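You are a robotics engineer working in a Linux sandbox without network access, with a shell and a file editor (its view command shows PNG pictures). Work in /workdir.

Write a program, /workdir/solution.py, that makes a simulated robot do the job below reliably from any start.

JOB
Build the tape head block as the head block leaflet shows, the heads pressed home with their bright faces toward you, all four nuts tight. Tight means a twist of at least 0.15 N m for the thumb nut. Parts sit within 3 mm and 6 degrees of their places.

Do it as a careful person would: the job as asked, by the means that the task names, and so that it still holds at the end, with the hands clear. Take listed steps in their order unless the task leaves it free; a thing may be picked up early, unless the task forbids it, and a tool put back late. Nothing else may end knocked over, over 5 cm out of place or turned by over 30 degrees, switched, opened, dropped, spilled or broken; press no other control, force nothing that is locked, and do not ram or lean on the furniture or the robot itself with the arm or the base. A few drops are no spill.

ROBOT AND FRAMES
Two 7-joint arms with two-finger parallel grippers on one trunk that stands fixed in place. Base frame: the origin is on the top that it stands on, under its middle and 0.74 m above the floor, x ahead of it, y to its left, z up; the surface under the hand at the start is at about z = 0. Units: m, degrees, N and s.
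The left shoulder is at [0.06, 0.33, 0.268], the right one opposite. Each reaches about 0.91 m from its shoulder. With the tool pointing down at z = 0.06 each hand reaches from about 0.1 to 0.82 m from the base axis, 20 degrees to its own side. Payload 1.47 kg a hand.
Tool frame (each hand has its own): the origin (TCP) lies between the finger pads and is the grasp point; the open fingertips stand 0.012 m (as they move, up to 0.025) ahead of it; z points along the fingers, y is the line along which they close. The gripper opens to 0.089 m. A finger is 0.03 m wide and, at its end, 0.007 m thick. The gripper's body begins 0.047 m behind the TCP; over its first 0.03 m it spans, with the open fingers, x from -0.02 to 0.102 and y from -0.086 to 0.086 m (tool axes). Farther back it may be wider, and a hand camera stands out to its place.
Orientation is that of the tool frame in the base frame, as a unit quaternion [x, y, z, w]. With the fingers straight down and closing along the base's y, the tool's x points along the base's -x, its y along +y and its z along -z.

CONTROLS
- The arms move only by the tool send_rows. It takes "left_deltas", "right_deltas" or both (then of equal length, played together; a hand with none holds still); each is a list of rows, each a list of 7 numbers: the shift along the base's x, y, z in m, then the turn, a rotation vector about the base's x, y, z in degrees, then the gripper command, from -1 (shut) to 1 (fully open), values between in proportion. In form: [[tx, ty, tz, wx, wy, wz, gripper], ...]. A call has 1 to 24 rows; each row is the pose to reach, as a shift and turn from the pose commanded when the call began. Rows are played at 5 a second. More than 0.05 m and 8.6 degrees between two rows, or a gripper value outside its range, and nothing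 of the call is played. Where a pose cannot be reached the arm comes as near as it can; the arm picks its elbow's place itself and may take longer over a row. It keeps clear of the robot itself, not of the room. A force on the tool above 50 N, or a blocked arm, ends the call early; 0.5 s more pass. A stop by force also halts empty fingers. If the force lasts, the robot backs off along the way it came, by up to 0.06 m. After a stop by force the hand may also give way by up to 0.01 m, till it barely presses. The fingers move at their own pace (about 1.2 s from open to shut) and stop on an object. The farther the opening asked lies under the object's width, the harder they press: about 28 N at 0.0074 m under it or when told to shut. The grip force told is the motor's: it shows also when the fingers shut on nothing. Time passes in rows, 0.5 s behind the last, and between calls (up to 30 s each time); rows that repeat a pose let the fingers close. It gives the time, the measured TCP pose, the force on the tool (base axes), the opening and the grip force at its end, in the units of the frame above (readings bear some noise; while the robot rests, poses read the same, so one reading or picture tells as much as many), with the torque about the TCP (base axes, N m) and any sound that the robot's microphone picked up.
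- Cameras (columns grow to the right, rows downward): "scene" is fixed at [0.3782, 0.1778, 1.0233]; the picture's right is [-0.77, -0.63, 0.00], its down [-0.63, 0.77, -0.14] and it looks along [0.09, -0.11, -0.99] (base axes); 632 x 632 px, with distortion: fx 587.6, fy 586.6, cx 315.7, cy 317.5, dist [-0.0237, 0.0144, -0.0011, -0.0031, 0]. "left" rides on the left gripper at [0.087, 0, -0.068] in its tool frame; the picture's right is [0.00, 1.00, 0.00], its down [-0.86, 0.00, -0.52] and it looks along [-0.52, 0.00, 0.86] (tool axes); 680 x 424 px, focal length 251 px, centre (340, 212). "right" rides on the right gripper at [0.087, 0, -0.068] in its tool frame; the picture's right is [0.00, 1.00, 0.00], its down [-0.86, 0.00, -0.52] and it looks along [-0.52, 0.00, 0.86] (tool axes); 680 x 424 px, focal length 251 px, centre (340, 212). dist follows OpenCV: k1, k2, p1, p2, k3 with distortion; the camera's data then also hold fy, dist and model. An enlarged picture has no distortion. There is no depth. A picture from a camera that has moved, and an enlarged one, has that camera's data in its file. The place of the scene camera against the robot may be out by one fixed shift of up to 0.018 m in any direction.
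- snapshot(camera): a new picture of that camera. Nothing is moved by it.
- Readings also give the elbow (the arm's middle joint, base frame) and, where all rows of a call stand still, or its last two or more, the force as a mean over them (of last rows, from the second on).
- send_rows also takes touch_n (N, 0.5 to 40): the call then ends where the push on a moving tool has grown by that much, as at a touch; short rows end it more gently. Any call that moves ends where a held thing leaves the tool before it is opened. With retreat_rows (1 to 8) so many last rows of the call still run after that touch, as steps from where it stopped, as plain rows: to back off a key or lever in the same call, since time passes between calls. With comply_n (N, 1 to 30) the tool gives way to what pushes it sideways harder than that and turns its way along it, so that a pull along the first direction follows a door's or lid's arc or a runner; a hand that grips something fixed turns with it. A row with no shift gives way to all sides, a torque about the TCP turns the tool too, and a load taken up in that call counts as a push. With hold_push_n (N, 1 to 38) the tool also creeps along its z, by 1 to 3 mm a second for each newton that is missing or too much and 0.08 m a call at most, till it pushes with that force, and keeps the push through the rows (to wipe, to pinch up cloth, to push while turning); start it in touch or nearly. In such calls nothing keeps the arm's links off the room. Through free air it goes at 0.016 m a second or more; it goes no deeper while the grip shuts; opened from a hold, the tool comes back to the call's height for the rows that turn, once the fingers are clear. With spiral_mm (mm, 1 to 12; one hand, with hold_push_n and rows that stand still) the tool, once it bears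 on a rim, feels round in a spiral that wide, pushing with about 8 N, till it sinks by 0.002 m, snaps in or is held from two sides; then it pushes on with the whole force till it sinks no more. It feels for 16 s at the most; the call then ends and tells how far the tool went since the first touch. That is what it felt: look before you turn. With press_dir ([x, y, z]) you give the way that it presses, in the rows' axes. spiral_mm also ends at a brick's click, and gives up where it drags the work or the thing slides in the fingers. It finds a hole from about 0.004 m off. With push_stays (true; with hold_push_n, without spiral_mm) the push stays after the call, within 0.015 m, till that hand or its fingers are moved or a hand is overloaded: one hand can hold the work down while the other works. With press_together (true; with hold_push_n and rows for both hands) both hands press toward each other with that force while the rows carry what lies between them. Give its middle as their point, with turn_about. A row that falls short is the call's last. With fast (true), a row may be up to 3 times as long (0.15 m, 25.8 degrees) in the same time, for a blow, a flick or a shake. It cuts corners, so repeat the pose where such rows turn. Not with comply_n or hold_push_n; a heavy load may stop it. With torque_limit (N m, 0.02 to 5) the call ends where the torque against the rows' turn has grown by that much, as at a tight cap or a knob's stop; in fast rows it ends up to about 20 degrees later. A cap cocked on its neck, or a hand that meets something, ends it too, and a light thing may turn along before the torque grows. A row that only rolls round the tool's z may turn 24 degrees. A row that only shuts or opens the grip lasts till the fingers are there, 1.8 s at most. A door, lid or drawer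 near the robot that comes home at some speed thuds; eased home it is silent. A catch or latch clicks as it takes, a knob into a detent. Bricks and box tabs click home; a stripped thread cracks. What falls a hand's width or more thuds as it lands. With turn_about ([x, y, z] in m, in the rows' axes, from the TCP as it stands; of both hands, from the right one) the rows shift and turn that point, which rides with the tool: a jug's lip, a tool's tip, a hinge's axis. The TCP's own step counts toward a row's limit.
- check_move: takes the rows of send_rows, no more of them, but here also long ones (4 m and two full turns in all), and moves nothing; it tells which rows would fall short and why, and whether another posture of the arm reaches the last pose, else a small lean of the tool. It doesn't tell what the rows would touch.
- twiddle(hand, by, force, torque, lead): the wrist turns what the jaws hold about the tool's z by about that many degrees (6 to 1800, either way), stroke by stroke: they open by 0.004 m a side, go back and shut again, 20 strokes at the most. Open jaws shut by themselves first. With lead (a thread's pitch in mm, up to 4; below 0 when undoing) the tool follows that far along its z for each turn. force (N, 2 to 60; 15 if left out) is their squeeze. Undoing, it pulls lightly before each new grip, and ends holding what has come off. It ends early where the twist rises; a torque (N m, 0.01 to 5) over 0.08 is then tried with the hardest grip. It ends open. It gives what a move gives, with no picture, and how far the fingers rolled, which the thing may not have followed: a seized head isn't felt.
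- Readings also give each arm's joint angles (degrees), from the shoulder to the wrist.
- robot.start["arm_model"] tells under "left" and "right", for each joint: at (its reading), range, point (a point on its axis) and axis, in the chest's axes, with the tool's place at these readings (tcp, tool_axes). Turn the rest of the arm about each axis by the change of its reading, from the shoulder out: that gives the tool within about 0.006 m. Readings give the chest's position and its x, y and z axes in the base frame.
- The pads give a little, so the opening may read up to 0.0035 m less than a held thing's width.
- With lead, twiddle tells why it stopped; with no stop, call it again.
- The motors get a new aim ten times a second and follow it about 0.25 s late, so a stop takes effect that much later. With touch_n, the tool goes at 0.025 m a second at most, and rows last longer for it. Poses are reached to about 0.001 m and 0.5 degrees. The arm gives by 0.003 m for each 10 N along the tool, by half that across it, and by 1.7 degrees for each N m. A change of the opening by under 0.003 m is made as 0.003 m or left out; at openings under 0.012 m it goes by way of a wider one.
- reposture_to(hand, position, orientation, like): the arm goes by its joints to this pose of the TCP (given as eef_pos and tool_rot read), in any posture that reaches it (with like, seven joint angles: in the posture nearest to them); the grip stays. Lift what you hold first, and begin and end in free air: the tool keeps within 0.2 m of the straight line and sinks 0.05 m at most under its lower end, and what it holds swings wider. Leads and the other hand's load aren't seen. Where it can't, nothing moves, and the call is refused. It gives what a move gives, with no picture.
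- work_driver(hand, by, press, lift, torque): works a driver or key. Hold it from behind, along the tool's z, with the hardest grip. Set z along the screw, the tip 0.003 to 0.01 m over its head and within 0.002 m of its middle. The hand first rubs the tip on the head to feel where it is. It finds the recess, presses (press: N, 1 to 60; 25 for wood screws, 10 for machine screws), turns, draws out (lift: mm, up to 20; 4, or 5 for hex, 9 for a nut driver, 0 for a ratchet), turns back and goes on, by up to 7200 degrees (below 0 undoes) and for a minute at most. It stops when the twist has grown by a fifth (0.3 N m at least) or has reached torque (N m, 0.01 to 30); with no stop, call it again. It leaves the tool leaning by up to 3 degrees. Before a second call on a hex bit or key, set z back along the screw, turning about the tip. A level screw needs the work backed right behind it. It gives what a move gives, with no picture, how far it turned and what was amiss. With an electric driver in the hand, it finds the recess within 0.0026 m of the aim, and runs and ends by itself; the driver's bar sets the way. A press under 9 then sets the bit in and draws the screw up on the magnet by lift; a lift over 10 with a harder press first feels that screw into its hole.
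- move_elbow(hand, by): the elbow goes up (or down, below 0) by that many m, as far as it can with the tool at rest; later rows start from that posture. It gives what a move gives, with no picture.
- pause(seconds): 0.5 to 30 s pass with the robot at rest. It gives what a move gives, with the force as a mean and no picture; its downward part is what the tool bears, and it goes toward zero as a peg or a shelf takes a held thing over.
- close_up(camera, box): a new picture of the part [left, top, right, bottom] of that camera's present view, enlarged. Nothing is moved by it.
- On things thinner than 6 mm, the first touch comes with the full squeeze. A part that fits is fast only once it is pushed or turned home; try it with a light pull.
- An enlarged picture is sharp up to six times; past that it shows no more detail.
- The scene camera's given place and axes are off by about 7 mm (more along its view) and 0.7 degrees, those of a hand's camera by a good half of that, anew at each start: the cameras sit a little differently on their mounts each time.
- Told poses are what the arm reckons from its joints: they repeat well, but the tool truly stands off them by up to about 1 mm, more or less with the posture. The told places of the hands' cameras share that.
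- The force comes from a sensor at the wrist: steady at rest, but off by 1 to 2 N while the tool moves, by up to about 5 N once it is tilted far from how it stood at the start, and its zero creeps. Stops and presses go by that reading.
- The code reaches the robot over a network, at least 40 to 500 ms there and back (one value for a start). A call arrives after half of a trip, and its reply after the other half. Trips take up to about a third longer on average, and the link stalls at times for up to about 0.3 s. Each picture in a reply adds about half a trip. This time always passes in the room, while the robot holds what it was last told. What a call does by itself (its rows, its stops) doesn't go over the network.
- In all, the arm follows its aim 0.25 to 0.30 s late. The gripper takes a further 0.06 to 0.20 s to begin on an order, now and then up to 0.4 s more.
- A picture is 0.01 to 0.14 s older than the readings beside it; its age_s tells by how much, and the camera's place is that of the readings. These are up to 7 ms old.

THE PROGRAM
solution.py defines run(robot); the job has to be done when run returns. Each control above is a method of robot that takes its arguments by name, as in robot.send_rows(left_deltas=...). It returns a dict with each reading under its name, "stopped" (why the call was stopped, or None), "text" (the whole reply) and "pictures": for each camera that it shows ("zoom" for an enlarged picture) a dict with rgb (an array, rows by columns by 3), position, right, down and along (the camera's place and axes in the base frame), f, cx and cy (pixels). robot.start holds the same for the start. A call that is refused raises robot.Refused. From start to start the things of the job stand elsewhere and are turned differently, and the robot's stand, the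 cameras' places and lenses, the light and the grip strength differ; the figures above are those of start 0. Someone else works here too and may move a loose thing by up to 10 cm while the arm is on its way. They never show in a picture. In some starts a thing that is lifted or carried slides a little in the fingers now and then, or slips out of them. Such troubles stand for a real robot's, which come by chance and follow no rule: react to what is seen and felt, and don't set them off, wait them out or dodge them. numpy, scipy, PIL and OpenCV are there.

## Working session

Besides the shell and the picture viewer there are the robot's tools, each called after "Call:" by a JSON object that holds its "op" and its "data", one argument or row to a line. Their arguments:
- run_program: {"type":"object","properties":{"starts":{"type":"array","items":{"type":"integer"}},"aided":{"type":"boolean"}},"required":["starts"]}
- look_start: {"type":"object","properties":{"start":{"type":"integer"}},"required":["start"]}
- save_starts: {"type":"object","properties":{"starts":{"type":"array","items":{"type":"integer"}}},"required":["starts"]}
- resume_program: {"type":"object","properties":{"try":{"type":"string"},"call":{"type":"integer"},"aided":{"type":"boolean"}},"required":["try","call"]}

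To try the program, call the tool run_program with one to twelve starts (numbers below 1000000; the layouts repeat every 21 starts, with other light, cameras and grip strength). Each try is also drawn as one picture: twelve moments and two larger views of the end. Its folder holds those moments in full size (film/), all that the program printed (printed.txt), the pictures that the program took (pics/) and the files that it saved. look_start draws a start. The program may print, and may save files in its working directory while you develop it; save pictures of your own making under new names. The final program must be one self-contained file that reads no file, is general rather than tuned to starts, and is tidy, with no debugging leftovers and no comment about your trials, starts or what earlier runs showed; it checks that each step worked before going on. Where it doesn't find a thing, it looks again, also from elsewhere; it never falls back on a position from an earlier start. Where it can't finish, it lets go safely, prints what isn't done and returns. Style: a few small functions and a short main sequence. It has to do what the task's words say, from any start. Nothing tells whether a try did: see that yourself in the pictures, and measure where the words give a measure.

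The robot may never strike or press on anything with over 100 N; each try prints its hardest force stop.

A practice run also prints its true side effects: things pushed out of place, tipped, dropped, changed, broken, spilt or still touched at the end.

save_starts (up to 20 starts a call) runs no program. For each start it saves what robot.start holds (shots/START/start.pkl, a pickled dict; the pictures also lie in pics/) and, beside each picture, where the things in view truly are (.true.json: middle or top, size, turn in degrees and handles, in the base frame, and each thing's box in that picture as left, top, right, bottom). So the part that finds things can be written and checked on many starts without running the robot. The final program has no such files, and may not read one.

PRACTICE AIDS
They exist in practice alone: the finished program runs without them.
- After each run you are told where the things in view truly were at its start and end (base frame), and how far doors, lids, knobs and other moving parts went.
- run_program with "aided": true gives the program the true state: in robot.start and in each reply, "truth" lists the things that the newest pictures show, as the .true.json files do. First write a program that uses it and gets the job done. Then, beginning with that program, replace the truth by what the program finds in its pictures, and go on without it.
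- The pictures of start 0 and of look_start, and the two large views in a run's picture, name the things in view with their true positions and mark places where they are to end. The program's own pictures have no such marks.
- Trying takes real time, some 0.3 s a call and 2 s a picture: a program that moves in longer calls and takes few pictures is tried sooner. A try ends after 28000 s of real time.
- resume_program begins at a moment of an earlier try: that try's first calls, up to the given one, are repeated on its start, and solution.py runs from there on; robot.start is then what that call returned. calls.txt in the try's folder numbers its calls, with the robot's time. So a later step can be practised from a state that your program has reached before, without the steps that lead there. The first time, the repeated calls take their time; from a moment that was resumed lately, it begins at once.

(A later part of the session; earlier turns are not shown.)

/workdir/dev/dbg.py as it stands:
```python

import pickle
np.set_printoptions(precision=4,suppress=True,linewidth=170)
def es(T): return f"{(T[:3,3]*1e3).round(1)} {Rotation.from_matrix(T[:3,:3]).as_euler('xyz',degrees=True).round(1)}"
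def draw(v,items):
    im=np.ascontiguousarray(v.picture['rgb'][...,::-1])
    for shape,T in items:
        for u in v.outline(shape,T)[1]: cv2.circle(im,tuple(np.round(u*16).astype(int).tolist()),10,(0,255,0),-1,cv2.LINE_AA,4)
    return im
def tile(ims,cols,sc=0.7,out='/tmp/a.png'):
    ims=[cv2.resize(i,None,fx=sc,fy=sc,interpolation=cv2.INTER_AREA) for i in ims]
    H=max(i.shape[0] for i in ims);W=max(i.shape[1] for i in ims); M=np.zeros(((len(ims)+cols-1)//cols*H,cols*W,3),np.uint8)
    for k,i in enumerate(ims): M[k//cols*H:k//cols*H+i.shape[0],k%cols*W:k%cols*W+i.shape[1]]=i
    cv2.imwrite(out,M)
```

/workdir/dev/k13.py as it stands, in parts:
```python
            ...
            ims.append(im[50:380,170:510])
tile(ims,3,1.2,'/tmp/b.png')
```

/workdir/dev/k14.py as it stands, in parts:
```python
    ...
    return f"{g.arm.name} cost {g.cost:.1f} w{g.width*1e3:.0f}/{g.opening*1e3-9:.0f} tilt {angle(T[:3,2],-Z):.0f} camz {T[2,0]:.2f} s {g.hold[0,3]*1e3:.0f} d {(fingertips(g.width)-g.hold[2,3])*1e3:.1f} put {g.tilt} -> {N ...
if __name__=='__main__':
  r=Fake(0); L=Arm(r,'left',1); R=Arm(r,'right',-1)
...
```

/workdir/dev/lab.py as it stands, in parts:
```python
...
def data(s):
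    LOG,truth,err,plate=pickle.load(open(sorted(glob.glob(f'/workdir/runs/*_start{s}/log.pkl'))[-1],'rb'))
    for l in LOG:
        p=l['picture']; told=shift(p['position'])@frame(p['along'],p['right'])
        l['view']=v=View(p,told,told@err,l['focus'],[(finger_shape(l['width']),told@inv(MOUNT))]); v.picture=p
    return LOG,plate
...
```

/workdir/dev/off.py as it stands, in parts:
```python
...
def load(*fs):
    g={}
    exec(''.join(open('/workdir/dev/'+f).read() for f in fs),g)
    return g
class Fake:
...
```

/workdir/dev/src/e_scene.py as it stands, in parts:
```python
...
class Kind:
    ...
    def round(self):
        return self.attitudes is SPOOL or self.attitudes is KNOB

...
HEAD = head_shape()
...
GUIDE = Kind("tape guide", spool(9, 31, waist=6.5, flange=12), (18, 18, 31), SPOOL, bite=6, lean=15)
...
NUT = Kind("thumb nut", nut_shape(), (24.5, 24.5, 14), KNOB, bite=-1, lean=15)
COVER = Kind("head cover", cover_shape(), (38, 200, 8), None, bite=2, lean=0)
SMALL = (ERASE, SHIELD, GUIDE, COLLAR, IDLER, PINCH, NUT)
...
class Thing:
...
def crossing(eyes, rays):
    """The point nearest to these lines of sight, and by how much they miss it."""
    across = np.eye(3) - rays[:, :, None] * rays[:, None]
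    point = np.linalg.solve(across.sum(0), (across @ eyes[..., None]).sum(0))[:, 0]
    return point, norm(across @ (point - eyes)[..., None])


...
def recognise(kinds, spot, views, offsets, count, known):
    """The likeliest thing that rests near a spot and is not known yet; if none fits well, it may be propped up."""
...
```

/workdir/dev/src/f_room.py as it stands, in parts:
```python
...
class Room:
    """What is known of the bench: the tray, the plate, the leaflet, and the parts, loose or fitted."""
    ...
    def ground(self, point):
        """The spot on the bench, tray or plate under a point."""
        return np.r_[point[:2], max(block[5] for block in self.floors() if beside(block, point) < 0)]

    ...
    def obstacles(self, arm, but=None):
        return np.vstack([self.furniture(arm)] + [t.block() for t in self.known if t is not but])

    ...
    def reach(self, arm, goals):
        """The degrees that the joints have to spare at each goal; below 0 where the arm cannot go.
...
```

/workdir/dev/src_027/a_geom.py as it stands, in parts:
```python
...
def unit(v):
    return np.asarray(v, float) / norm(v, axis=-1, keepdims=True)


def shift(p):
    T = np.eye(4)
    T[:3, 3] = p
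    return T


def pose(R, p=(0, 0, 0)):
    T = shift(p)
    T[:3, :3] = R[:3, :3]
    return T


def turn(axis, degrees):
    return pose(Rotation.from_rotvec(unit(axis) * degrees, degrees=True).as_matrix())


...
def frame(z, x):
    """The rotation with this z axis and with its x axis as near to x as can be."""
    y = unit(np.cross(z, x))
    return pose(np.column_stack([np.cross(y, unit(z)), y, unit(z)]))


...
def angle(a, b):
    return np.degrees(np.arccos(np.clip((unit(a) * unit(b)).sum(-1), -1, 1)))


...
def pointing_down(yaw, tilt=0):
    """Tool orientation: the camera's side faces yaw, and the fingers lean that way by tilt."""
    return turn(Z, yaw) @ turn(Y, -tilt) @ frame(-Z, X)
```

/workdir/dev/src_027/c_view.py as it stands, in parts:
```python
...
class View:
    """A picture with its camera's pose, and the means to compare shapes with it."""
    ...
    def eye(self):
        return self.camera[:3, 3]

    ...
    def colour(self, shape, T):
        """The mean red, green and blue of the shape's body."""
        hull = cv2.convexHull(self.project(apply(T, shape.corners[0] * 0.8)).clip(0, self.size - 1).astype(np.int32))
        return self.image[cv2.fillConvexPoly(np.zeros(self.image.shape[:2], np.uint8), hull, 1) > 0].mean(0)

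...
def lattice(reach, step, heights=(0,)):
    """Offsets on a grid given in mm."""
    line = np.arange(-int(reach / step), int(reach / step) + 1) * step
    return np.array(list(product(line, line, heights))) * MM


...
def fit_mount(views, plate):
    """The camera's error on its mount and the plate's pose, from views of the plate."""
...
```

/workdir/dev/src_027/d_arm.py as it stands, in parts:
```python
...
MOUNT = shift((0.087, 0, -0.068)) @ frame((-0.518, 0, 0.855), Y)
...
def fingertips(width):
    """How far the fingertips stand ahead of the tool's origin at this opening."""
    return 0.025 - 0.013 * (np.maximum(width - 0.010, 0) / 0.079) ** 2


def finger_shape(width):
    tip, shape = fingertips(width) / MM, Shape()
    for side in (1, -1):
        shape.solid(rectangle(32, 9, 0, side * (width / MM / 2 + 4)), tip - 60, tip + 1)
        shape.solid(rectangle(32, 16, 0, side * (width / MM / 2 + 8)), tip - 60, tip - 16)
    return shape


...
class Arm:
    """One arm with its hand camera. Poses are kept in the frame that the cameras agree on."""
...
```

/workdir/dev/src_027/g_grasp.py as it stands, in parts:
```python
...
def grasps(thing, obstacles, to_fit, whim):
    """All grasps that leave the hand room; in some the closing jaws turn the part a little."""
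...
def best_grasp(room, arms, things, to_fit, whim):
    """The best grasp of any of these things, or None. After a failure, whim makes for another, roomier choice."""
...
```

View /workdir/runs/029_start316/film.png

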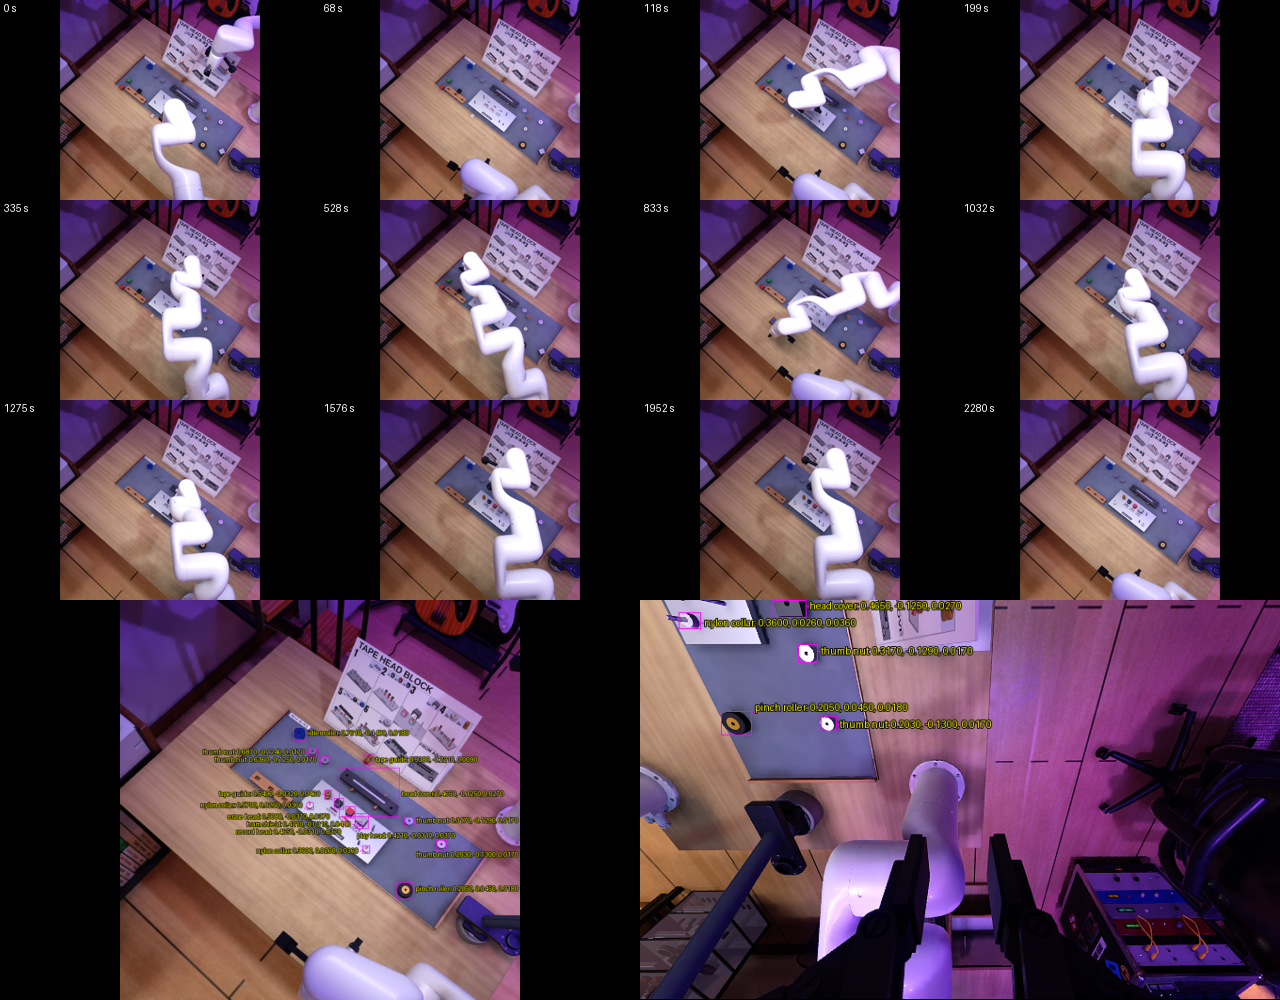

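View /workdir/runs/029_start317/film.png

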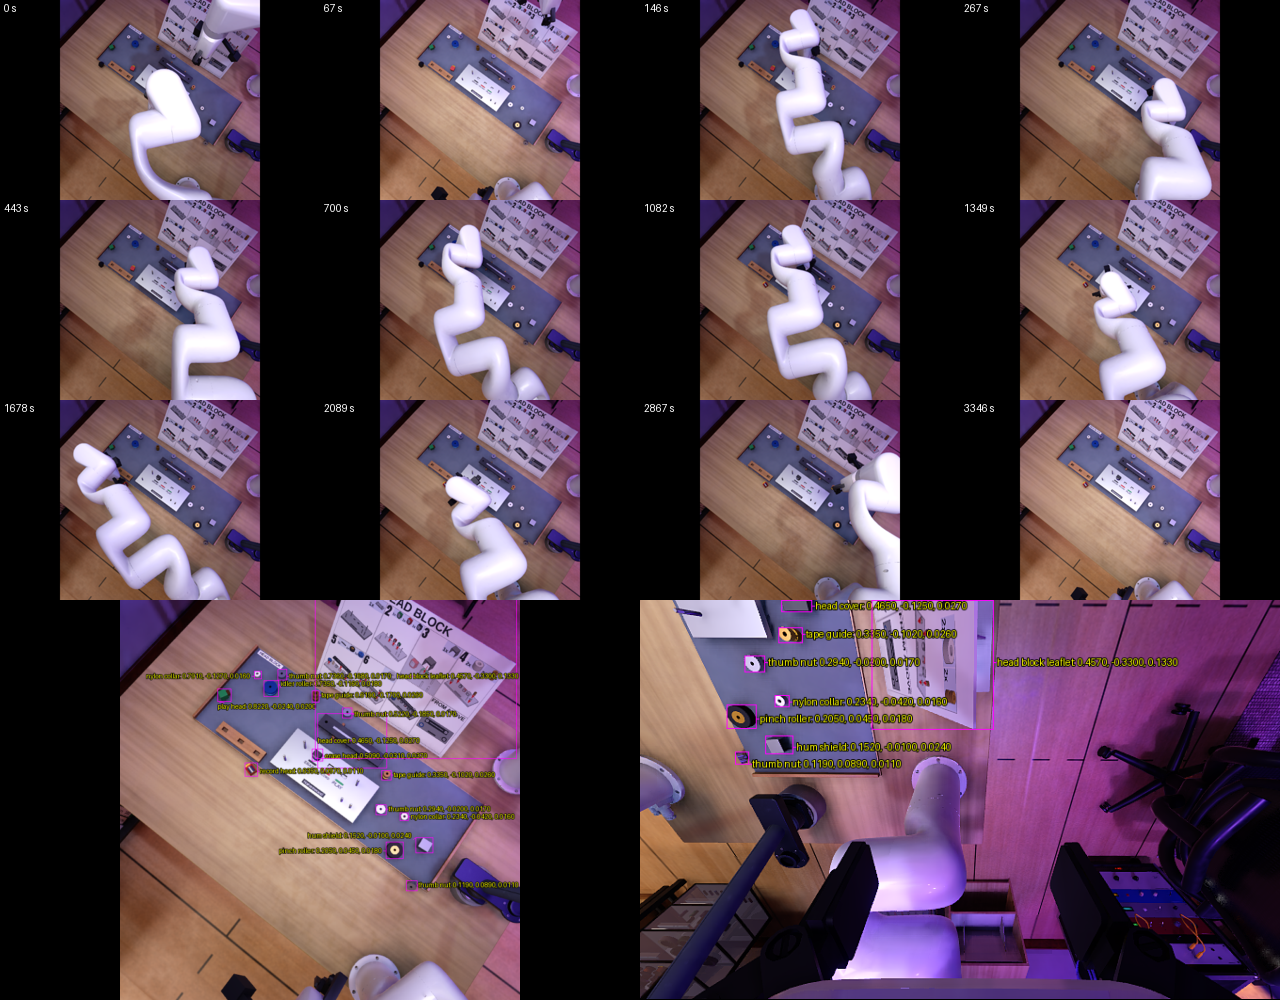

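View /workdir/runs/029_start310/film.png

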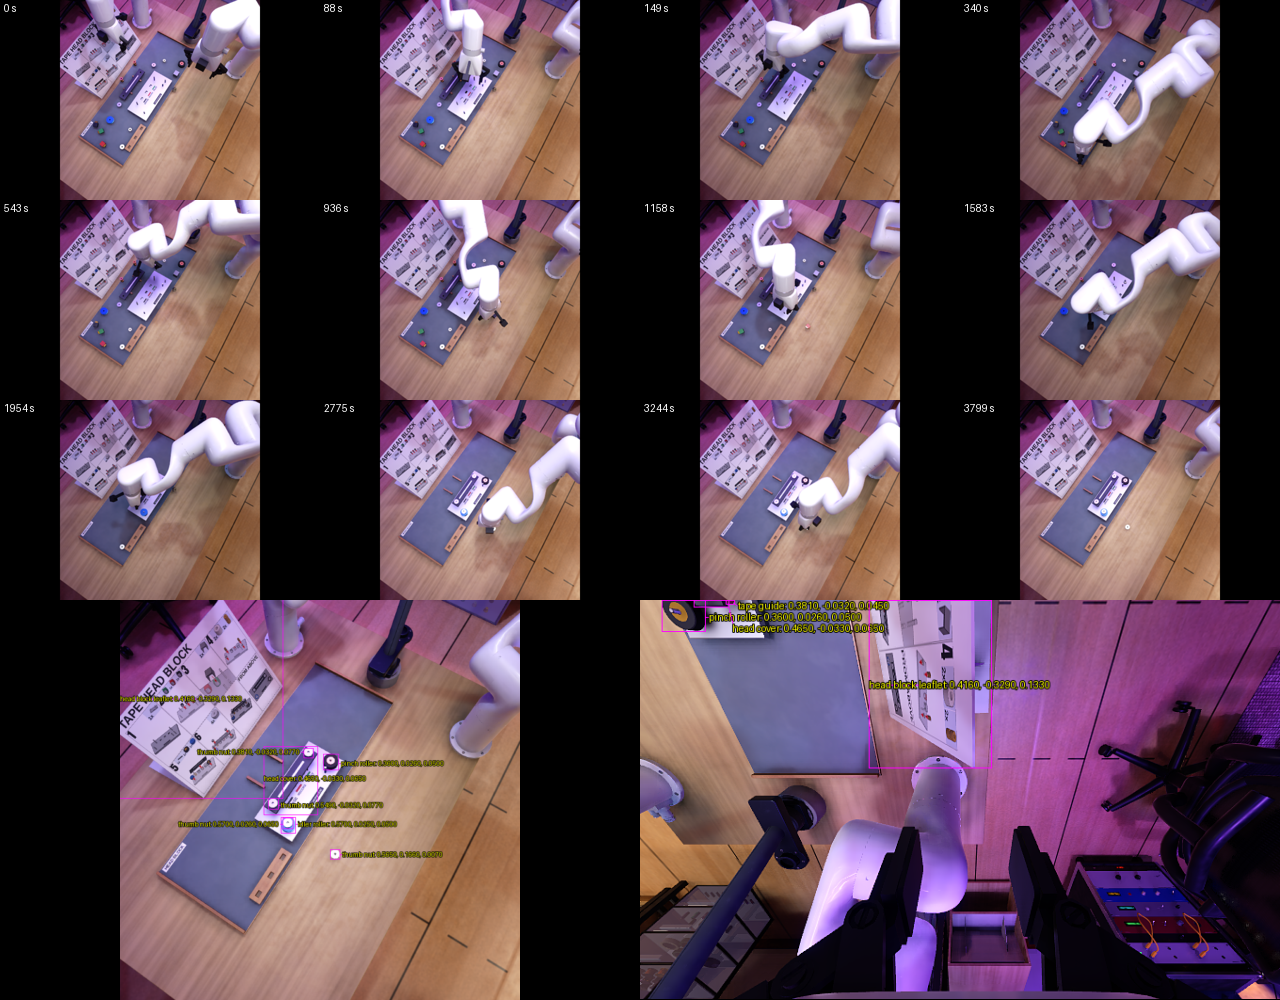

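```bash
cd /workdir/dev; cat > k31.py <<'E'
from lab import *
import sys
def pics(d):
    out=[]
    for f in sorted(glob.glob(d+'/pics/*_zoom.json'),key=lambda f:int(os.path.basename(f).split('_')[0])):
        p=json.load(open(f)); p['file']=f[:-4]+'png'; p['n']=int(os.path.basename(f).split('_')[0]); out.append(p)
    return out
def px(p,q):
    d=np.subtract(q,p['position']); z=d@p['along']; return np.array([p['f']*(d@p['right'])/z+p['cx'],p['f']*(d@p['down'])/z+p['cy']]),z
def view(p,focus,width=0.089,err=np.eye(4)):
    p=dict(p); p['rgb']=np.ascontiguousarray(cv2.imread(p['file'])[...,::-1])
    told=shift(p['position'])@frame(p['along'],p['right'])
    v=View(p,told,told@err,np.array(focus),[(finger_shape(width),told@inv(MOUNT))]); v.picture=p; return v
def crops(d,q,n0,minf,half=0.04,size=200):
    ims=[];ns=[]
    for p in pics(d):
        if p['n']<n0 or p['f']<minf: continue
        u,z=px(p,q); im=cv2.imread(p['file'])
        if z>0.05 and 20<u[0]<im.shape[1]-20 and 20<u[1]<im.shape[0]-20:
            r=half*p['f']/z; c=cv2.resize(cv2.getRectSubPix(im,(int(2*r),int(2*r)),tuple(u)),(size,size))
            cv2.putText(c,f"{p['n']} {p['f']:.0f}",(2,14),0,0.5,(0,255,0)); ims.append(c); ns.append(p['n'])
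    return ims,ns
if __name__=='__main__':
    a,ns=crops('../runs/029_start317',(0.635,0.097,0.011),300,300); print(ns); tile(a[:40],8,0.9,'/tmp/a.png')
    P=pics('../runs/029_start310')[-84:]
    ims=[]
    for p in P:
        im=cv2.imread(p['file']); h,w=im.shape[:2]; c=cv2.resize(im[:,(w-h)//2:(w+h)//2],(130,130),interpolation=cv2.INTER_AREA); cv2.putText(c,f"{p['n']}",(2,14),0,0.5,(0,255,0)); ims.append(c)
    tile(ims,12,1,'/tmp/b.png')
E
./py k31.py; sed -n '/class View/,$p' src/c_view.py; grep -n "def nut_shape" -A14 src/b_shapes.py
```

```text
[324, 399, 403, 432, 434, 437, 440, 443, 446, 449, 452, 455, 457, 467, 541, 556, 559, 561, 608, 611, 614, 633, 689, 709, 712, 714, 720, 788, 798, 802, 806, 814, 891, 957, 960, 963, 965, 972, 974, 983, 995, 1066, 1081, 1084, 1086]
class View:
    """A picture with its camera's pose, and the means to compare shapes with it."""

    def __init__(self, picture, told, camera, focus, blockers=()):
        self.told, self.camera, self.focus, self.blockers = told, camera, focus, list(blockers)
        self.f, self.centre = picture["f"], np.array([picture["cx"], picture["cy"]]) - 0.5
        self.image = cv2.GaussianBlur(picture["rgb"].astype(np.float32), (0, 0), 0.8)
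        self.size = np.array(self.image.shape[1::-1])

    @property
    def eye(self):
        return self.camera[:3, 3]

    def project(self, points, camera=None):
        local = apply(inv(self.camera if camera is None else camera), points)
        return self.f * local[..., :2] / local[..., 2:] + self.centre

    def scale(self, point):
        """Pixels to a millimetre at that point."""
        return self.f * MM / ((point - self.eye) @ self.camera[:3, 2])

    def shows(self, pixels, margin=3):
        return ((pixels > margin) & (pixels < self.size - 1 - margin)).all(-1)

    def sample(self, pixels):
        pixels = pixels.astype(np.float32)
        return cv2.remap(self.image, pixels[..., 0], pixels[..., 1], cv2.INTER_LINEAR,
                         borderMode=cv2.BORDER_REPLICATE)

    def colour(self, shape, T):
        """The mean red, green and blue of the shape's body."""
        hull = cv2.convexHull(self.project(apply(T, shape.corners[0] * 0.8)).clip(0, self.size - 1).astype(np.int32))
        return self.image[cv2.fillConvexPoly(np.zeros(self.image.shape[:2], np.uint8), hull, 1) > 0].mean(0)

    def gloom(self, shape, T):
        """A score for how dark the shape's hollow is, where it can be seen."""
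        points = shape.hollow[~shape.hides(shape.hollow, apply(inv(T), self.eye))]
        light = self.sample(self.project(apply(T, points))[None]).mean(2) if len(points) else np.zeros(0)
        return 3 * np.clip(np.log(0.25 * np.median(self.image[::8, ::8]) / (light + 1)), -1, 1).sum()

    def stripes(self):
        """For each thin bright line on a darker ground, the rays to its two ends."""
        size = int(16 * self.scale(self.focus))
        ridge = cv2.morphologyEx(np.log(self.image.mean(2) + 10), cv2.MORPH_TOPHAT, np.ones((size, size)))
        for level in (0.25, 0.5, 0.8):
            for contour in cv2.findContours(np.uint8(ridge > level), cv2.RETR_LIST, cv2.CHAIN_APPROX_NONE)[0]:
                middle, sides, slope = cv2.minAreaRect(contour)
                if max(sides) > max(3 * size, 7 * min(sides)):
                    along = turn(Z, slope)[:2, np.argmax(sides)] * max(sides) / 2
                    ends = np.insert((middle + np.outer((1, -1), along) - self.centre) / self.f, 2, 1, axis=1)
                    yield unit(ends @ self.camera[:3, :3].T)

    def outline(self, shape, T):
        """The shape's visible edge pieces: points, pixels, picture normals, apparent lengths."""
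        edges = shape.seen_from(apply(inv(T), self.eye))
        points = apply(T, edges[:, :3])
        pixels = self.project(points)
        along = self.project(points + 0.1 * MM * edges[:, 3:6] @ T[:3, :3].T) - pixels + 1e-9
        keep = self.shows(pixels)
        for blocker, place in self.blockers:
            keep &= ~blocker.hides(apply(inv(place), points), apply(inv(place), self.eye))
        return edges[keep, :3], pixels[keep], unit(along[keep])[:, ::-1] * (-1, 1), edges[keep, 13]

    def match(self, shape, T, reach):
        """For each visible edge piece: the best picture edge within reach (mm), its merit, its length."""
        points, pixels, normals, lengths = self.outline(shape, T)
        if not len(points):
            return points, pixels, normals, lengths, lengths
        reach = max(1.3, reach * self.scale(T[:3, 3]))
        steps = np.arange(-int(reach) - 3, int(reach) + 4)
        lines = pixels[:, None] + steps[:, None] * normals[:, None]
        profile = sum(self.sample(lines + side * normals[:, None, ::-1] * (1, -1)) for side in (-2, 0, 2)) / 3
        slope = norm(profile[:, 2:] - profile[:, :-2], axis=2)
        peaks = (slope[:, 1:-1] >= slope[:, :-2]) & (slope[:, 1:-1] > slope[:, 2:])
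        merit = peaks * contrast(slope[:, 1:-1], profile[:, 2:-2].mean(2)) * np.exp(-0.7 * (steps[2:-2] / reach) ** 2)
        rows, best = np.arange(len(points)), merit.argmax(1)
        a, b, c = (slope[rows, best + i] for i in range(3))
        offset = steps[best + 2] + np.clip(0.5 * (a - c) / np.minimum(a - 2 * b + c, -1e-6), -0.5, 0.5)
        return points, pixels + offset[:, None] * normals, normals, merit[rows, best], lengths

    @cached_property
    def edge_maps(self):
        """Coarse maps of edge evidence, one for each edge direction, and their cell size in pixels."""
        shrink = max(1.0, 0.5 * self.scale(self.focus))
        image = cv2.resize(self.image, None, fx=1 / shrink, fy=1 / shrink, interpolation=cv2.INTER_AREA)
        gx, gy = (cv2.Sobel(image, cv2.CV_32F, dx, 1 - dx) / 4 for dx in (1, 0))
        tensor = ((gx + 1j * gy) ** 2).sum(2)
        step, slope = np.sqrt(np.abs(tensor)), np.angle(tensor) / 2
        strength = contrast(step, image.mean(2)) * (step > 0.8 * cv2.dilate(step, np.ones((3, 3))))
        maps = [cv2.dilate(strength * np.cos(slope - k * np.pi / BINS) ** 8, np.ones((3, 3))) for k in range(BINS)]
        maps = [cv2.resize(cv2.GaussianBlur(m, (0, 0), 0.8), None, fx=0.5, fy=0.5, interpolation=cv2.INTER_AREA)
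                for m in maps]
        return np.pad(np.array(maps) - CHANCE, [(0, 0)] + [(BORDER, BORDER)] * 2), 2 * shrink

    def evidence(self, shape, poses, offsets):
        """A rough score, in mm of edge borne out, for each pose moved by each offset."""
        (maps, cell), middle = self.edge_maps, poses[0, :3, 3]
        eyes = np.einsum("nji,nj->ni", poses[:, :3, :3], self.eye - poses[:, :3, 3])
        seen = [shape.seen_along(tuple(d)) for d in np.rint(7 * unit(eyes)).tolist()]
        edges, rows = np.vstack(seen), np.repeat(np.arange(len(poses)), [len(s) for s in seen])
        points, tangents = np.einsum("nij,nkj->kni", poses[rows, :3, :3], edges[:, :6].reshape(-1, 2, 3))
        pixels = self.project(points + poses[rows, :3, 3])
        along = self.project(points + poses[rows, :3, 3] + MM * tangents) - pixels
        bins = np.rint(np.arctan2(along[:, 0], -along[:, 1]) * BINS / np.pi).astype(int) % BINS
        u, v = np.rint((pixels + 0.5) / cell - 0.5 + BORDER).astype(int).T
        cells, columns = np.unique(np.ravel_multi_index((bins, v, u), maps.shape, mode="clip"), return_inverse=True)
        moves = np.rint((self.project(middle + offsets) - self.project(middle)) / cell) @ (1, maps.shape[2])
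        moves, which = np.unique(moves.astype(int), return_inverse=True)
        table = sparse.csr_matrix((edges[:, 13].astype(np.float32), (rows, columns)), (len(poses), len(cells)))
        return (table @ maps.take(cells[:, None] + moves, mode="clip"))[:, which]


def lattice(reach, step, heights=(0,)):
    """Offsets on a grid given in mm."""
    line = np.arange(-int(reach / step), int(reach / step) + 1) * step
    return np.array(list(product(line, line, heights))) * MM


def search(shape, poses, views, offsets):
    """Each pose at its best offset, and its rough score there."""
    scores = sum(view.evidence(shape, poses, offsets) for view in views) / len(views)
    poses = poses.copy()
    poses[:, :3, 3] += offsets[scores.argmax(1)]
    return poses, scores.max(1)


def robust_step(errors, matches, spread, scale, drift=0):
    """A Gauss-Newton step that shrugs off stray edges; spread limits how far unknowns drift."""
    count, weights = len(spread), np.concatenate([m[3] * m[4] / 2 for m in matches])
    start = errors(np.zeros(count))
    J = np.column_stack([(errors(1e-5 * e) - start) / 1e-5 for e in np.eye(count)])
    x, stiffness = np.zeros(count), np.asarray(spread) ** -2.0
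    for _ in range(5):
        w = weights / (1 + ((start + J @ x) / scale) ** 2) ** 2
        x = -np.linalg.solve(J.T @ (J * w[:, None]) + np.diag(stiffness), J.T @ (w * start) + stiffness * drift)
    return x


def edge_errors(views, matches, T, cameras):
    return np.concatenate([((view.project(apply(T, points), camera) - pixels) * normals).sum(1)
                           for view, camera, (points, pixels, normals, *_) in zip(views, cameras, matches)])


def fit(shape, T, views, spread=(3, 3, 3, 5, 5, 5), reaches=(1.5, 1, 0.6, 0.4), axes=np.eye(4)):
    """The pose near T that suits the views; spread (mm, degrees) is taken along the given axes."""
    spread = np.r_[np.multiply(spread[:3], MM), np.radians(spread[3:])]
    drift = np.zeros(6)
    for reach in reaches:
        matches, pivot = [view.match(shape, T, reach) for view in views], pose(axes, T[:3, 3])
        rest = inv(pivot) @ T
        x = robust_step(lambda x: edge_errors(views, matches, pivot @ nudge(x) @ rest, [None] * len(views)),
                        matches, spread, max(1, 0.5 * reach * views[0].scale(T[:3, 3])), drift)
        T, drift = pivot @ nudge(x) @ rest, drift + x
    return T


def agreement(shape, T, views):
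    """How much of the shape's edge the views bear out: in mm above chance, and as a share."""
    poses = [fit(shape, T, [view], (1.5, 1.5, 1.5, 0.2, 0.2, 0.2), (2, 1.2, 0.8, 0.5)) for view in views]
    merit, lengths = np.hstack([view.match(shape, own, 0.5)[3:] for view, own in zip(views, poses)])
    score = (merit - CHANCE) @ lengths + sum(view.gloom(shape, T) for view in views)
    return score / len(views), merit @ lengths / (lengths.sum() + 1)


def find(shape, T, views, reach, swing, heights=(0,)):
    """The pose of a large level thing within reach (mm) and swing (degrees) of T."""
    for reach, step, yaws in ((reach, 4, np.arange(-swing, swing, 2)), (20, 2, range(-4, 5)), (8, 1, (-1, 0, 1))):
        found = [search(shape, T[None] @ turn(Z, yaw), views, lattice(reach, step, heights)) for yaw in yaws]
        T, heights = max(found, key=lambda pair: pair[1][0])[0][0], np.divide(heights, 3)
    return fit(shape, T, views, (5, 5, 2, 0.01, 0.01, 2), (3, 2, 1))


def fit_plate(view, guess):
    """The plate's pose in one view, from a guess that may be out by a centimetre or two."""
    for reach in (24, 8, 3):
        ray = unit(guess[:3, 3] - view.eye) * MM
        poses = np.array([shift(depth * ray) @ guess @ turn(Z, yaw)
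                          for depth, yaw in product(range(-16, 17, 2), np.arange(-3, 3.1, 0.6))])
        poses, scores = search(PLATE, poses, [view], lattice(reach, 1))
        guess = poses[scores.argmax()]
    return fit(PLATE, guess, [view], (5, 5, 5, 1, 1, 1), (1.5, 1.5, 1, 1, 0.5))


def fit_mount(views, plate):
    """The camera's error on its mount and the plate's pose, from views of the plate."""
    error, matches = np.eye(4), [view.match(PLATE, fit_plate(view, plate), 0.6) for view in views]
    for scale in (30, 10, 4, 2, 1, 1):
        x = robust_step(lambda x: edge_errors(views, matches, plate @ nudge(x[6:]),
                                              [view.told @ error @ nudge(x) for view in views]),
                        matches, [0.01] * 3 + [0.01] * 3 + [0.02] * 3 + [0.001, 0.001, 0.05], scale)
        error, plate = error @ nudge(x), plate @ nudge(x[6:])
    return error, plate
96:def nut_shape():
97-    shape = Shape().prism(circle(12.2), -3, 7).prism(circle(6.7, 24), -7, -3)
98-    return shape.mark(circle(2.8, 16), 7).mark(circle(2.8, 16), -7, -Z)
99-
100-
101-def head_shape():
102-    shape = Shape().prism(bowed(21.8, -10.3, 10.3, 15), -11, 11)
103-    return shape.prism(rectangle(14.6, 7.6, 0, 2.4), -19, -11).prism(bowed(16.3, -10.55, -6.5, 15), -7, 11.1)
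104-
105-
106-def shield_shape():
107-    shape, (w, d, h), t = Shape(), (14, 13, 13.5), 1.7
108-    for outline, low in ((rectangle(2 * w, 2 * d), h - t), (rectangle(2 * w, t, 0, d - t / 2), -h),
109-                         (rectangle(t, 2 * d, w - t / 2), -h), (rectangle(t, 2 * d, t / 2 - w), -h)):
110-        shape.solid(outline, low, h)
```

View /tmp/a.png

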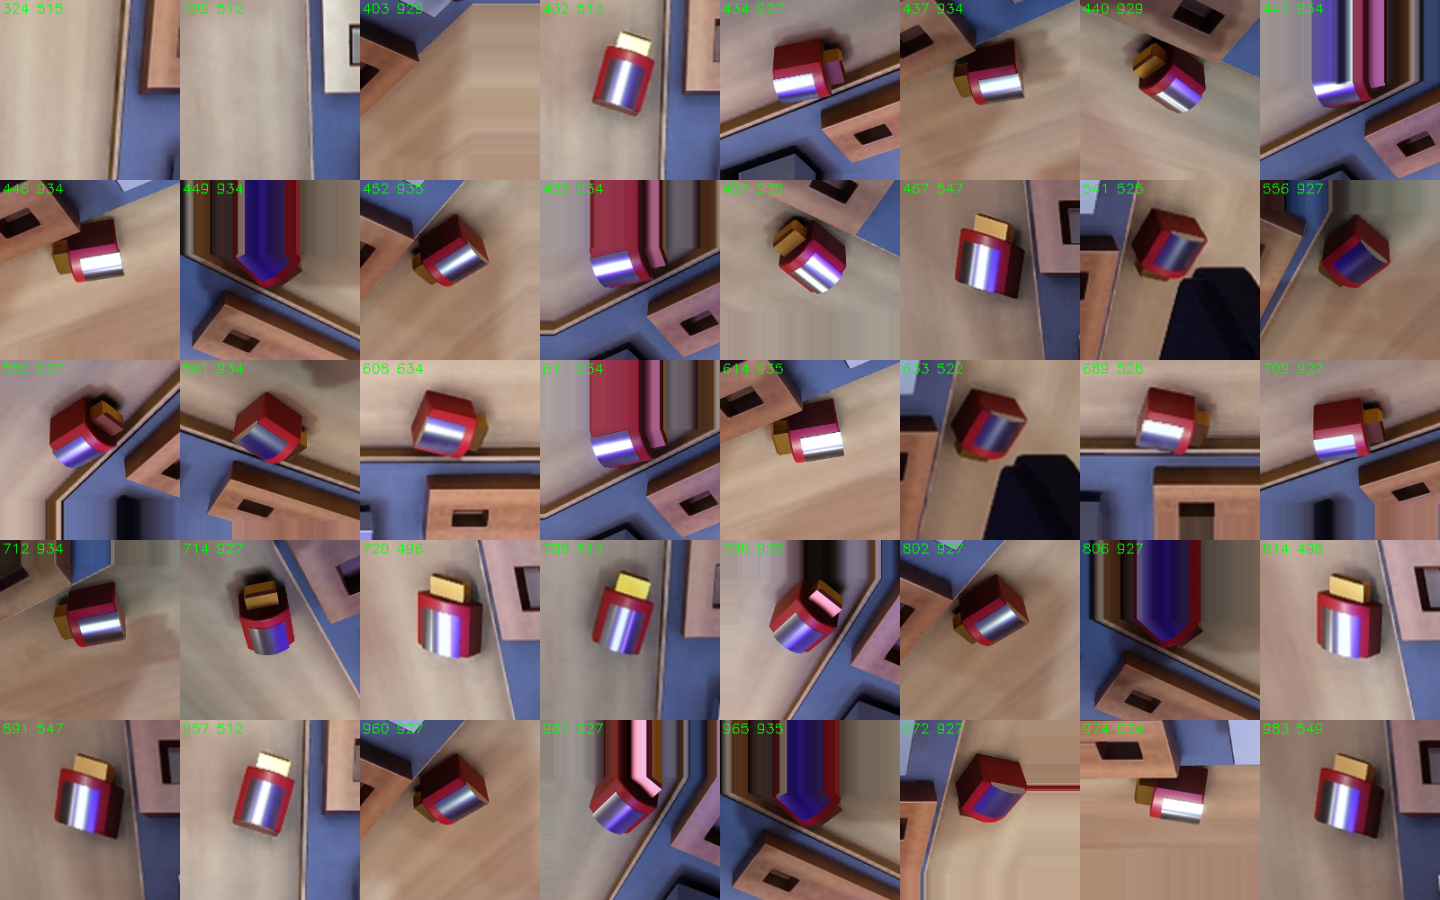

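View /tmp/b.png

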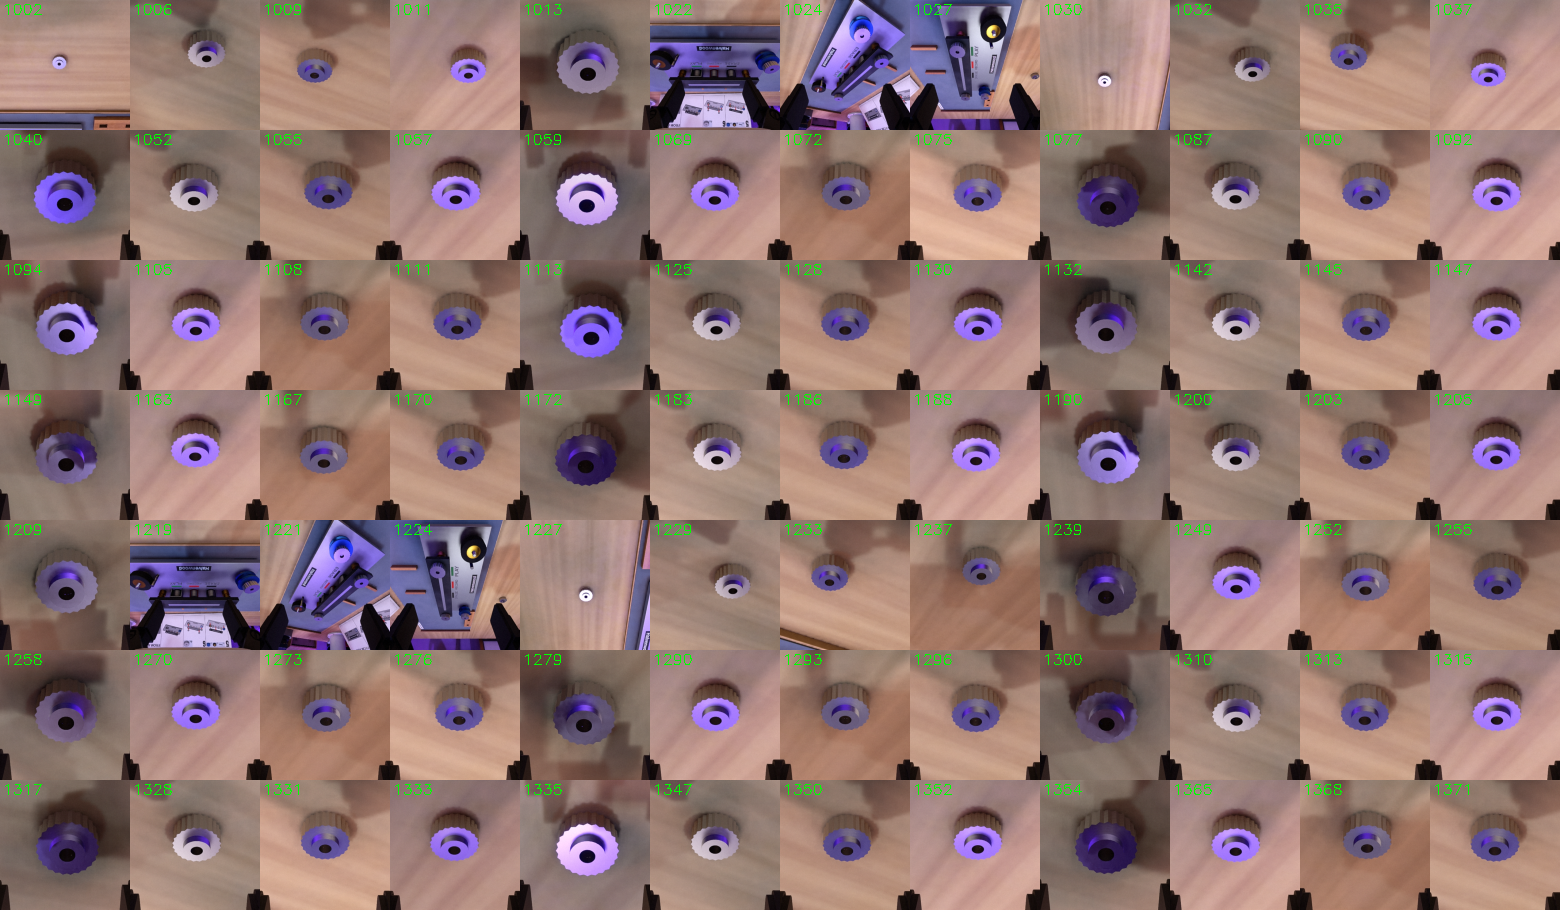

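```bash
cd /workdir/dev; cat > k32.py <<'E'
from k31 import *
def calib(d):
    P=pics(d); plate=shift((0.465,-0.005,0.03))@turn(Z,180)
    vs=[view(p,plate[:3,3]) for p in P[2:7]]
    return (P,*fit_mount(vs,plate))
if __name__=='__main__':
    P,err,plate=calib('../runs/029_start317'); print(es(err),es(plate)); room=Room(); room.tray=room.plate=plate
    N={p['n']:p for p in P}
    for ns in ((434,437,440),(556,559,561),(709,712,714)):
        ps=[N[n] for n in ns]; eyes=np.array([p['position'] for p in ps]); rays=unit([np.array(p['along'])+np.array(p['right'])*(340-p['cx'])/p['f']+np.array(p['down'])*(212-p['cy'])/p['f'] for p in ps])
        mid,_=crossing(eyes,rays); spot=room.ground(mid); vs=[view(p,mid,err=err) for p in ps]
        t=recognise(SMALL,spot,vs,lattice(20,1.5,range(-10,13,2)),16,[])
        print(ns,mid,spot,t.kind.name,es(t.pose),t.score,t.share,[v.colour(HEAD,t.pose).round() for v in vs],flush=True)
        if ns[0]==434: tile([draw(v,[(t.kind.shape,t.pose)]) for v in vs],3,0.7,'/tmp/a.png')
E
cat > k33.py <<'E'
from lab import *
def world(s,leaf):
    room=Room(); room.tray=room.plate=shift((0.465,-0.005,0.03))@turn(Z,180); room.leaflet=room.plate@shift((leaf[0],leaf[1],-0.03))
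    return room,[Arm(Fake(s%21),'left',1),Arm(Fake(s%21),'right',-1)]
def show(g):
    if g is None: return print(None)
    T=g.thing.pose@g.approach; part=pointing_down(0,g.tilt or 0)@g.hold
    print(g.arm and g.arm.name,f"cost {g.cost:.1f} w{g.width*1e3:.0f}/{g.opening*1e3-9:.0f} tilt {angle(T[:3,2],-Z):.0f} camz {T[2,0]:.2f} jawz {T[2,1]:.2f} s {g.hold[0,3]*1e3:.0f} d {(fingertips(g.width)-g.hold[2,3])*1e3:.1f} put {g.tilt} lean {angle(part[:3,2],Z):.0f}")
if __name__=='__main__':
    room,arms=world(310,(0,0.24)); t=Thing(NUT,shift((0.565,0.166,0.007))@turn(X,180)); room.loose=[t]
    for whim in (0,2,3): show(best_grasp(room,arms,[t],True,whim))
    for g in sorted(grasps(t,room.obstacles(arms[0],t),True,0),key=lambda g:g.cost)[::24][:14]: show(g)
    print('guide'); room,arms=world(316,(-0.065,0.246))
    t=Thing(GUIDE,shift((0.538,-0.221,0.009))@turn(Y,90)); room.loose=[t,Thing(COVER,shift((0.465,-0.125,0.027))@turn(Z,90))]
    gs=sorted(grasps(t,room.obstacles(arms[0],t),True,0),key=lambda g:g.cost); print(len(gs))
    for g in gs[:8]: show(g); print([room.reach(a,(t.pose@g.approach)[None]) for a in arms])
    show(best_grasp(room,arms,[t],True,0))
E
(./py k32.py > /tmp/o32 2>&1 &) ; ./py k33.py; sleep 8; cat /tmp/o32; grep -n "LEAFLET" -B1 -A3 src/b_shapes.py; grep -n "def leaflet_shape" -A12 src/b_shapes.py
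```

```text
left cost 19.2 w24/24 tilt 0 camz 0.00 jawz -0.00 s 0 d 5.0 put 0 lean 180
left cost 19.5 w24/24 tilt 0 camz 0.00 jawz 0.00 s 0 d 5.0 put 0 lean 180
left cost 19.7 w24/24 tilt 0 camz -0.00 jawz 0.00 s 4 d 5.0 put 0 lean 180
None cost 19.1 w24/24 tilt 0 camz -0.00 jawz -0.00 s -0 d 5.0 put 0 lean 180
None cost 19.3 w24/24 tilt 0 camz 0.00 jawz 0.00 s 4 d 5.0 put 0 lean 180
None cost 19.3 w24/24 tilt 0 camz -0.00 jawz -0.00 s 4 d 5.0 put 0 lean 180
None cost 19.4 w24/24 tilt 0 camz 0.00 jawz 0.00 s 0 d 2.5 put 0 lean 180
None cost 19.6 w24/24 tilt 0 camz 0.00 jawz 0.00 s 4 d 2.5 put 0 lean 180
None cost 19.6 w24/24 tilt 0 camz -0.00 jawz -0.00 s 4 d 2.5 put 0 lean 180
None cost 19.8 w24/24 tilt 0 camz -0.00 jawz -0.00 s 8 d 5.0 put 0 lean 180
None cost 19.8 w24/24 tilt 0 camz -0.00 jawz -0.00 s 8 d 5.0 put 0 lean 180
None cost 20.1 w24/24 tilt 0 camz 0.00 jawz 0.00 s 8 d 2.5 put 0 lean 180
None cost 20.1 w24/24 tilt 0 camz -0.00 jawz -0.00 s 8 d 2.5 put 0 lean 180
None cost 20.6 w24/24 tilt 0 camz 0.00 jawz 0.00 s 12 d 5.0 put 0 lean 180
None cost 20.9 w24/24 tilt 0 camz -0.00 jawz -0.00 s -12 d 2.5 put 0 lean 180
None cost 21.1 w24/24 tilt 15 camz 0.26 jawz 0.00 s -8 d 2.5 put 15 lean 180
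None cost 21.1 w24/24 tilt 15 camz 0.26 jawz 0.00 s -8 d 2.5 put 15 lean 180
guide
166
None cost 10.3 w31/31 tilt 0 camz -0.00 jawz 0.00 s -0 d 5.0 put 0 lean 90
[array([-90.]), array([25.3431])]
None cost 10.4 w31/31 tilt 0 camz -0.00 jawz 0.00 s 4 d 5.0 put 0 lean 90
[array([-90.]), array([25.2645])]
None cost 10.6 w31/31 tilt 0 camz -0.00 jawz 0.00 s -0 d 6.0 put 0 lean 90
[array([-90.]), array([25.2035])]
None cost 10.6 w31/31 tilt 0 camz -0.00 jawz 0.00 s 4 d 6.0 put 0 lean 90
[array([-90.]), array([25.1246])]
None cost 10.8 w31/31 tilt 0 camz -0.00 jawz 0.00 s 0 d 2.5 put 0 lean 90
[array([-90.]), array([25.693])]
None cost 10.8 w31/31 tilt 0 camz -0.00 jawz 0.00 s 4 d 2.5 put 0 lean 90
[array([-90.]), array([25.6151])]
None cost 11.4 w31/31 tilt 0 camz -0.00 jawz 0.00 s -4 d 5.0 put 0 lean 90
[array([-90.]), array([25.4248])]
None cost 11.6 w31/31 tilt 0 camz -0.00 jawz 0.00 s -4 d 6.0 put 0 lean 90
[array([-90.]), array([25.2855])]
left cost 11.7 w31/31 tilt 15 camz -0.26 jawz 0.00 s 4 d 2.5 put 0 lean 90
[-0.5  5.  -3.8] [-0.3  0.1  0.3] [466.6  -4.8  29.2] [  0.2   0.1 180. ]
(434, 437, 440) [0.6334 0.0973 0.0017] [ 0.6334  0.0973 -0.0008] erase head [632.3  99.2  10.8] [-90.    0.1  71.7] 67.20690850535483 0.7239562192511104 [array([140.,  85., 108.], dtype=float32), array([112.,  87., 101.], dtype=float32), array([96., 53., 79.], dtype=float32)]
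(556, 559, 561) [0.6529 0.119  0.0026] [ 0.6529  0.119  -0.0008] record head [632.6  98.8  10.8] [-91.2  -0.4  74.1] 75.29078238002633 0.7995596162130374 [array([58., 25., 53.], dtype=float32), array([108.,  50.,  76.], dtype=float32), array([99., 48., 64.], dtype=float32)]
(709, 712, 714) [0.6367 0.1221 0.0017] [ 0.6367  0.1221 -0.0008] record head [633.4 101.2   7.7] [  86.7   89.  -109.3] 32.966669037874375 0.5755053305043218 [array([136.,  85., 102.], dtype=float32), array([103.,  73.,  91.], dtype=float32), array([91., 49., 58.], dtype=float32)]
140-PLATE = plate_shape()
141:LEAFLET = Shape(6).mark(rectangle(420, 125, 0, 62.5), (0, 0, 266, 266), unit((0, -266, 125)))
```

```bash
cd /workdir/dev; ./py - <<'E'
from k31 import *
a,ns=crops('../runs/029_start316',(0.538,-0.221,0.009),0,300,0.06,300); print(ns); tile(a[:10],5,1,'/tmp/b.png')
E
```

```text
[27, 30, 62, 96, 101, 105, 117, 144, 151, 155, 582, 593, 604, 615, 627, 637, 648, 658, 670, 682, 692, 703, 714, 726, 738, 748, 759, 772, 783, 795]
```

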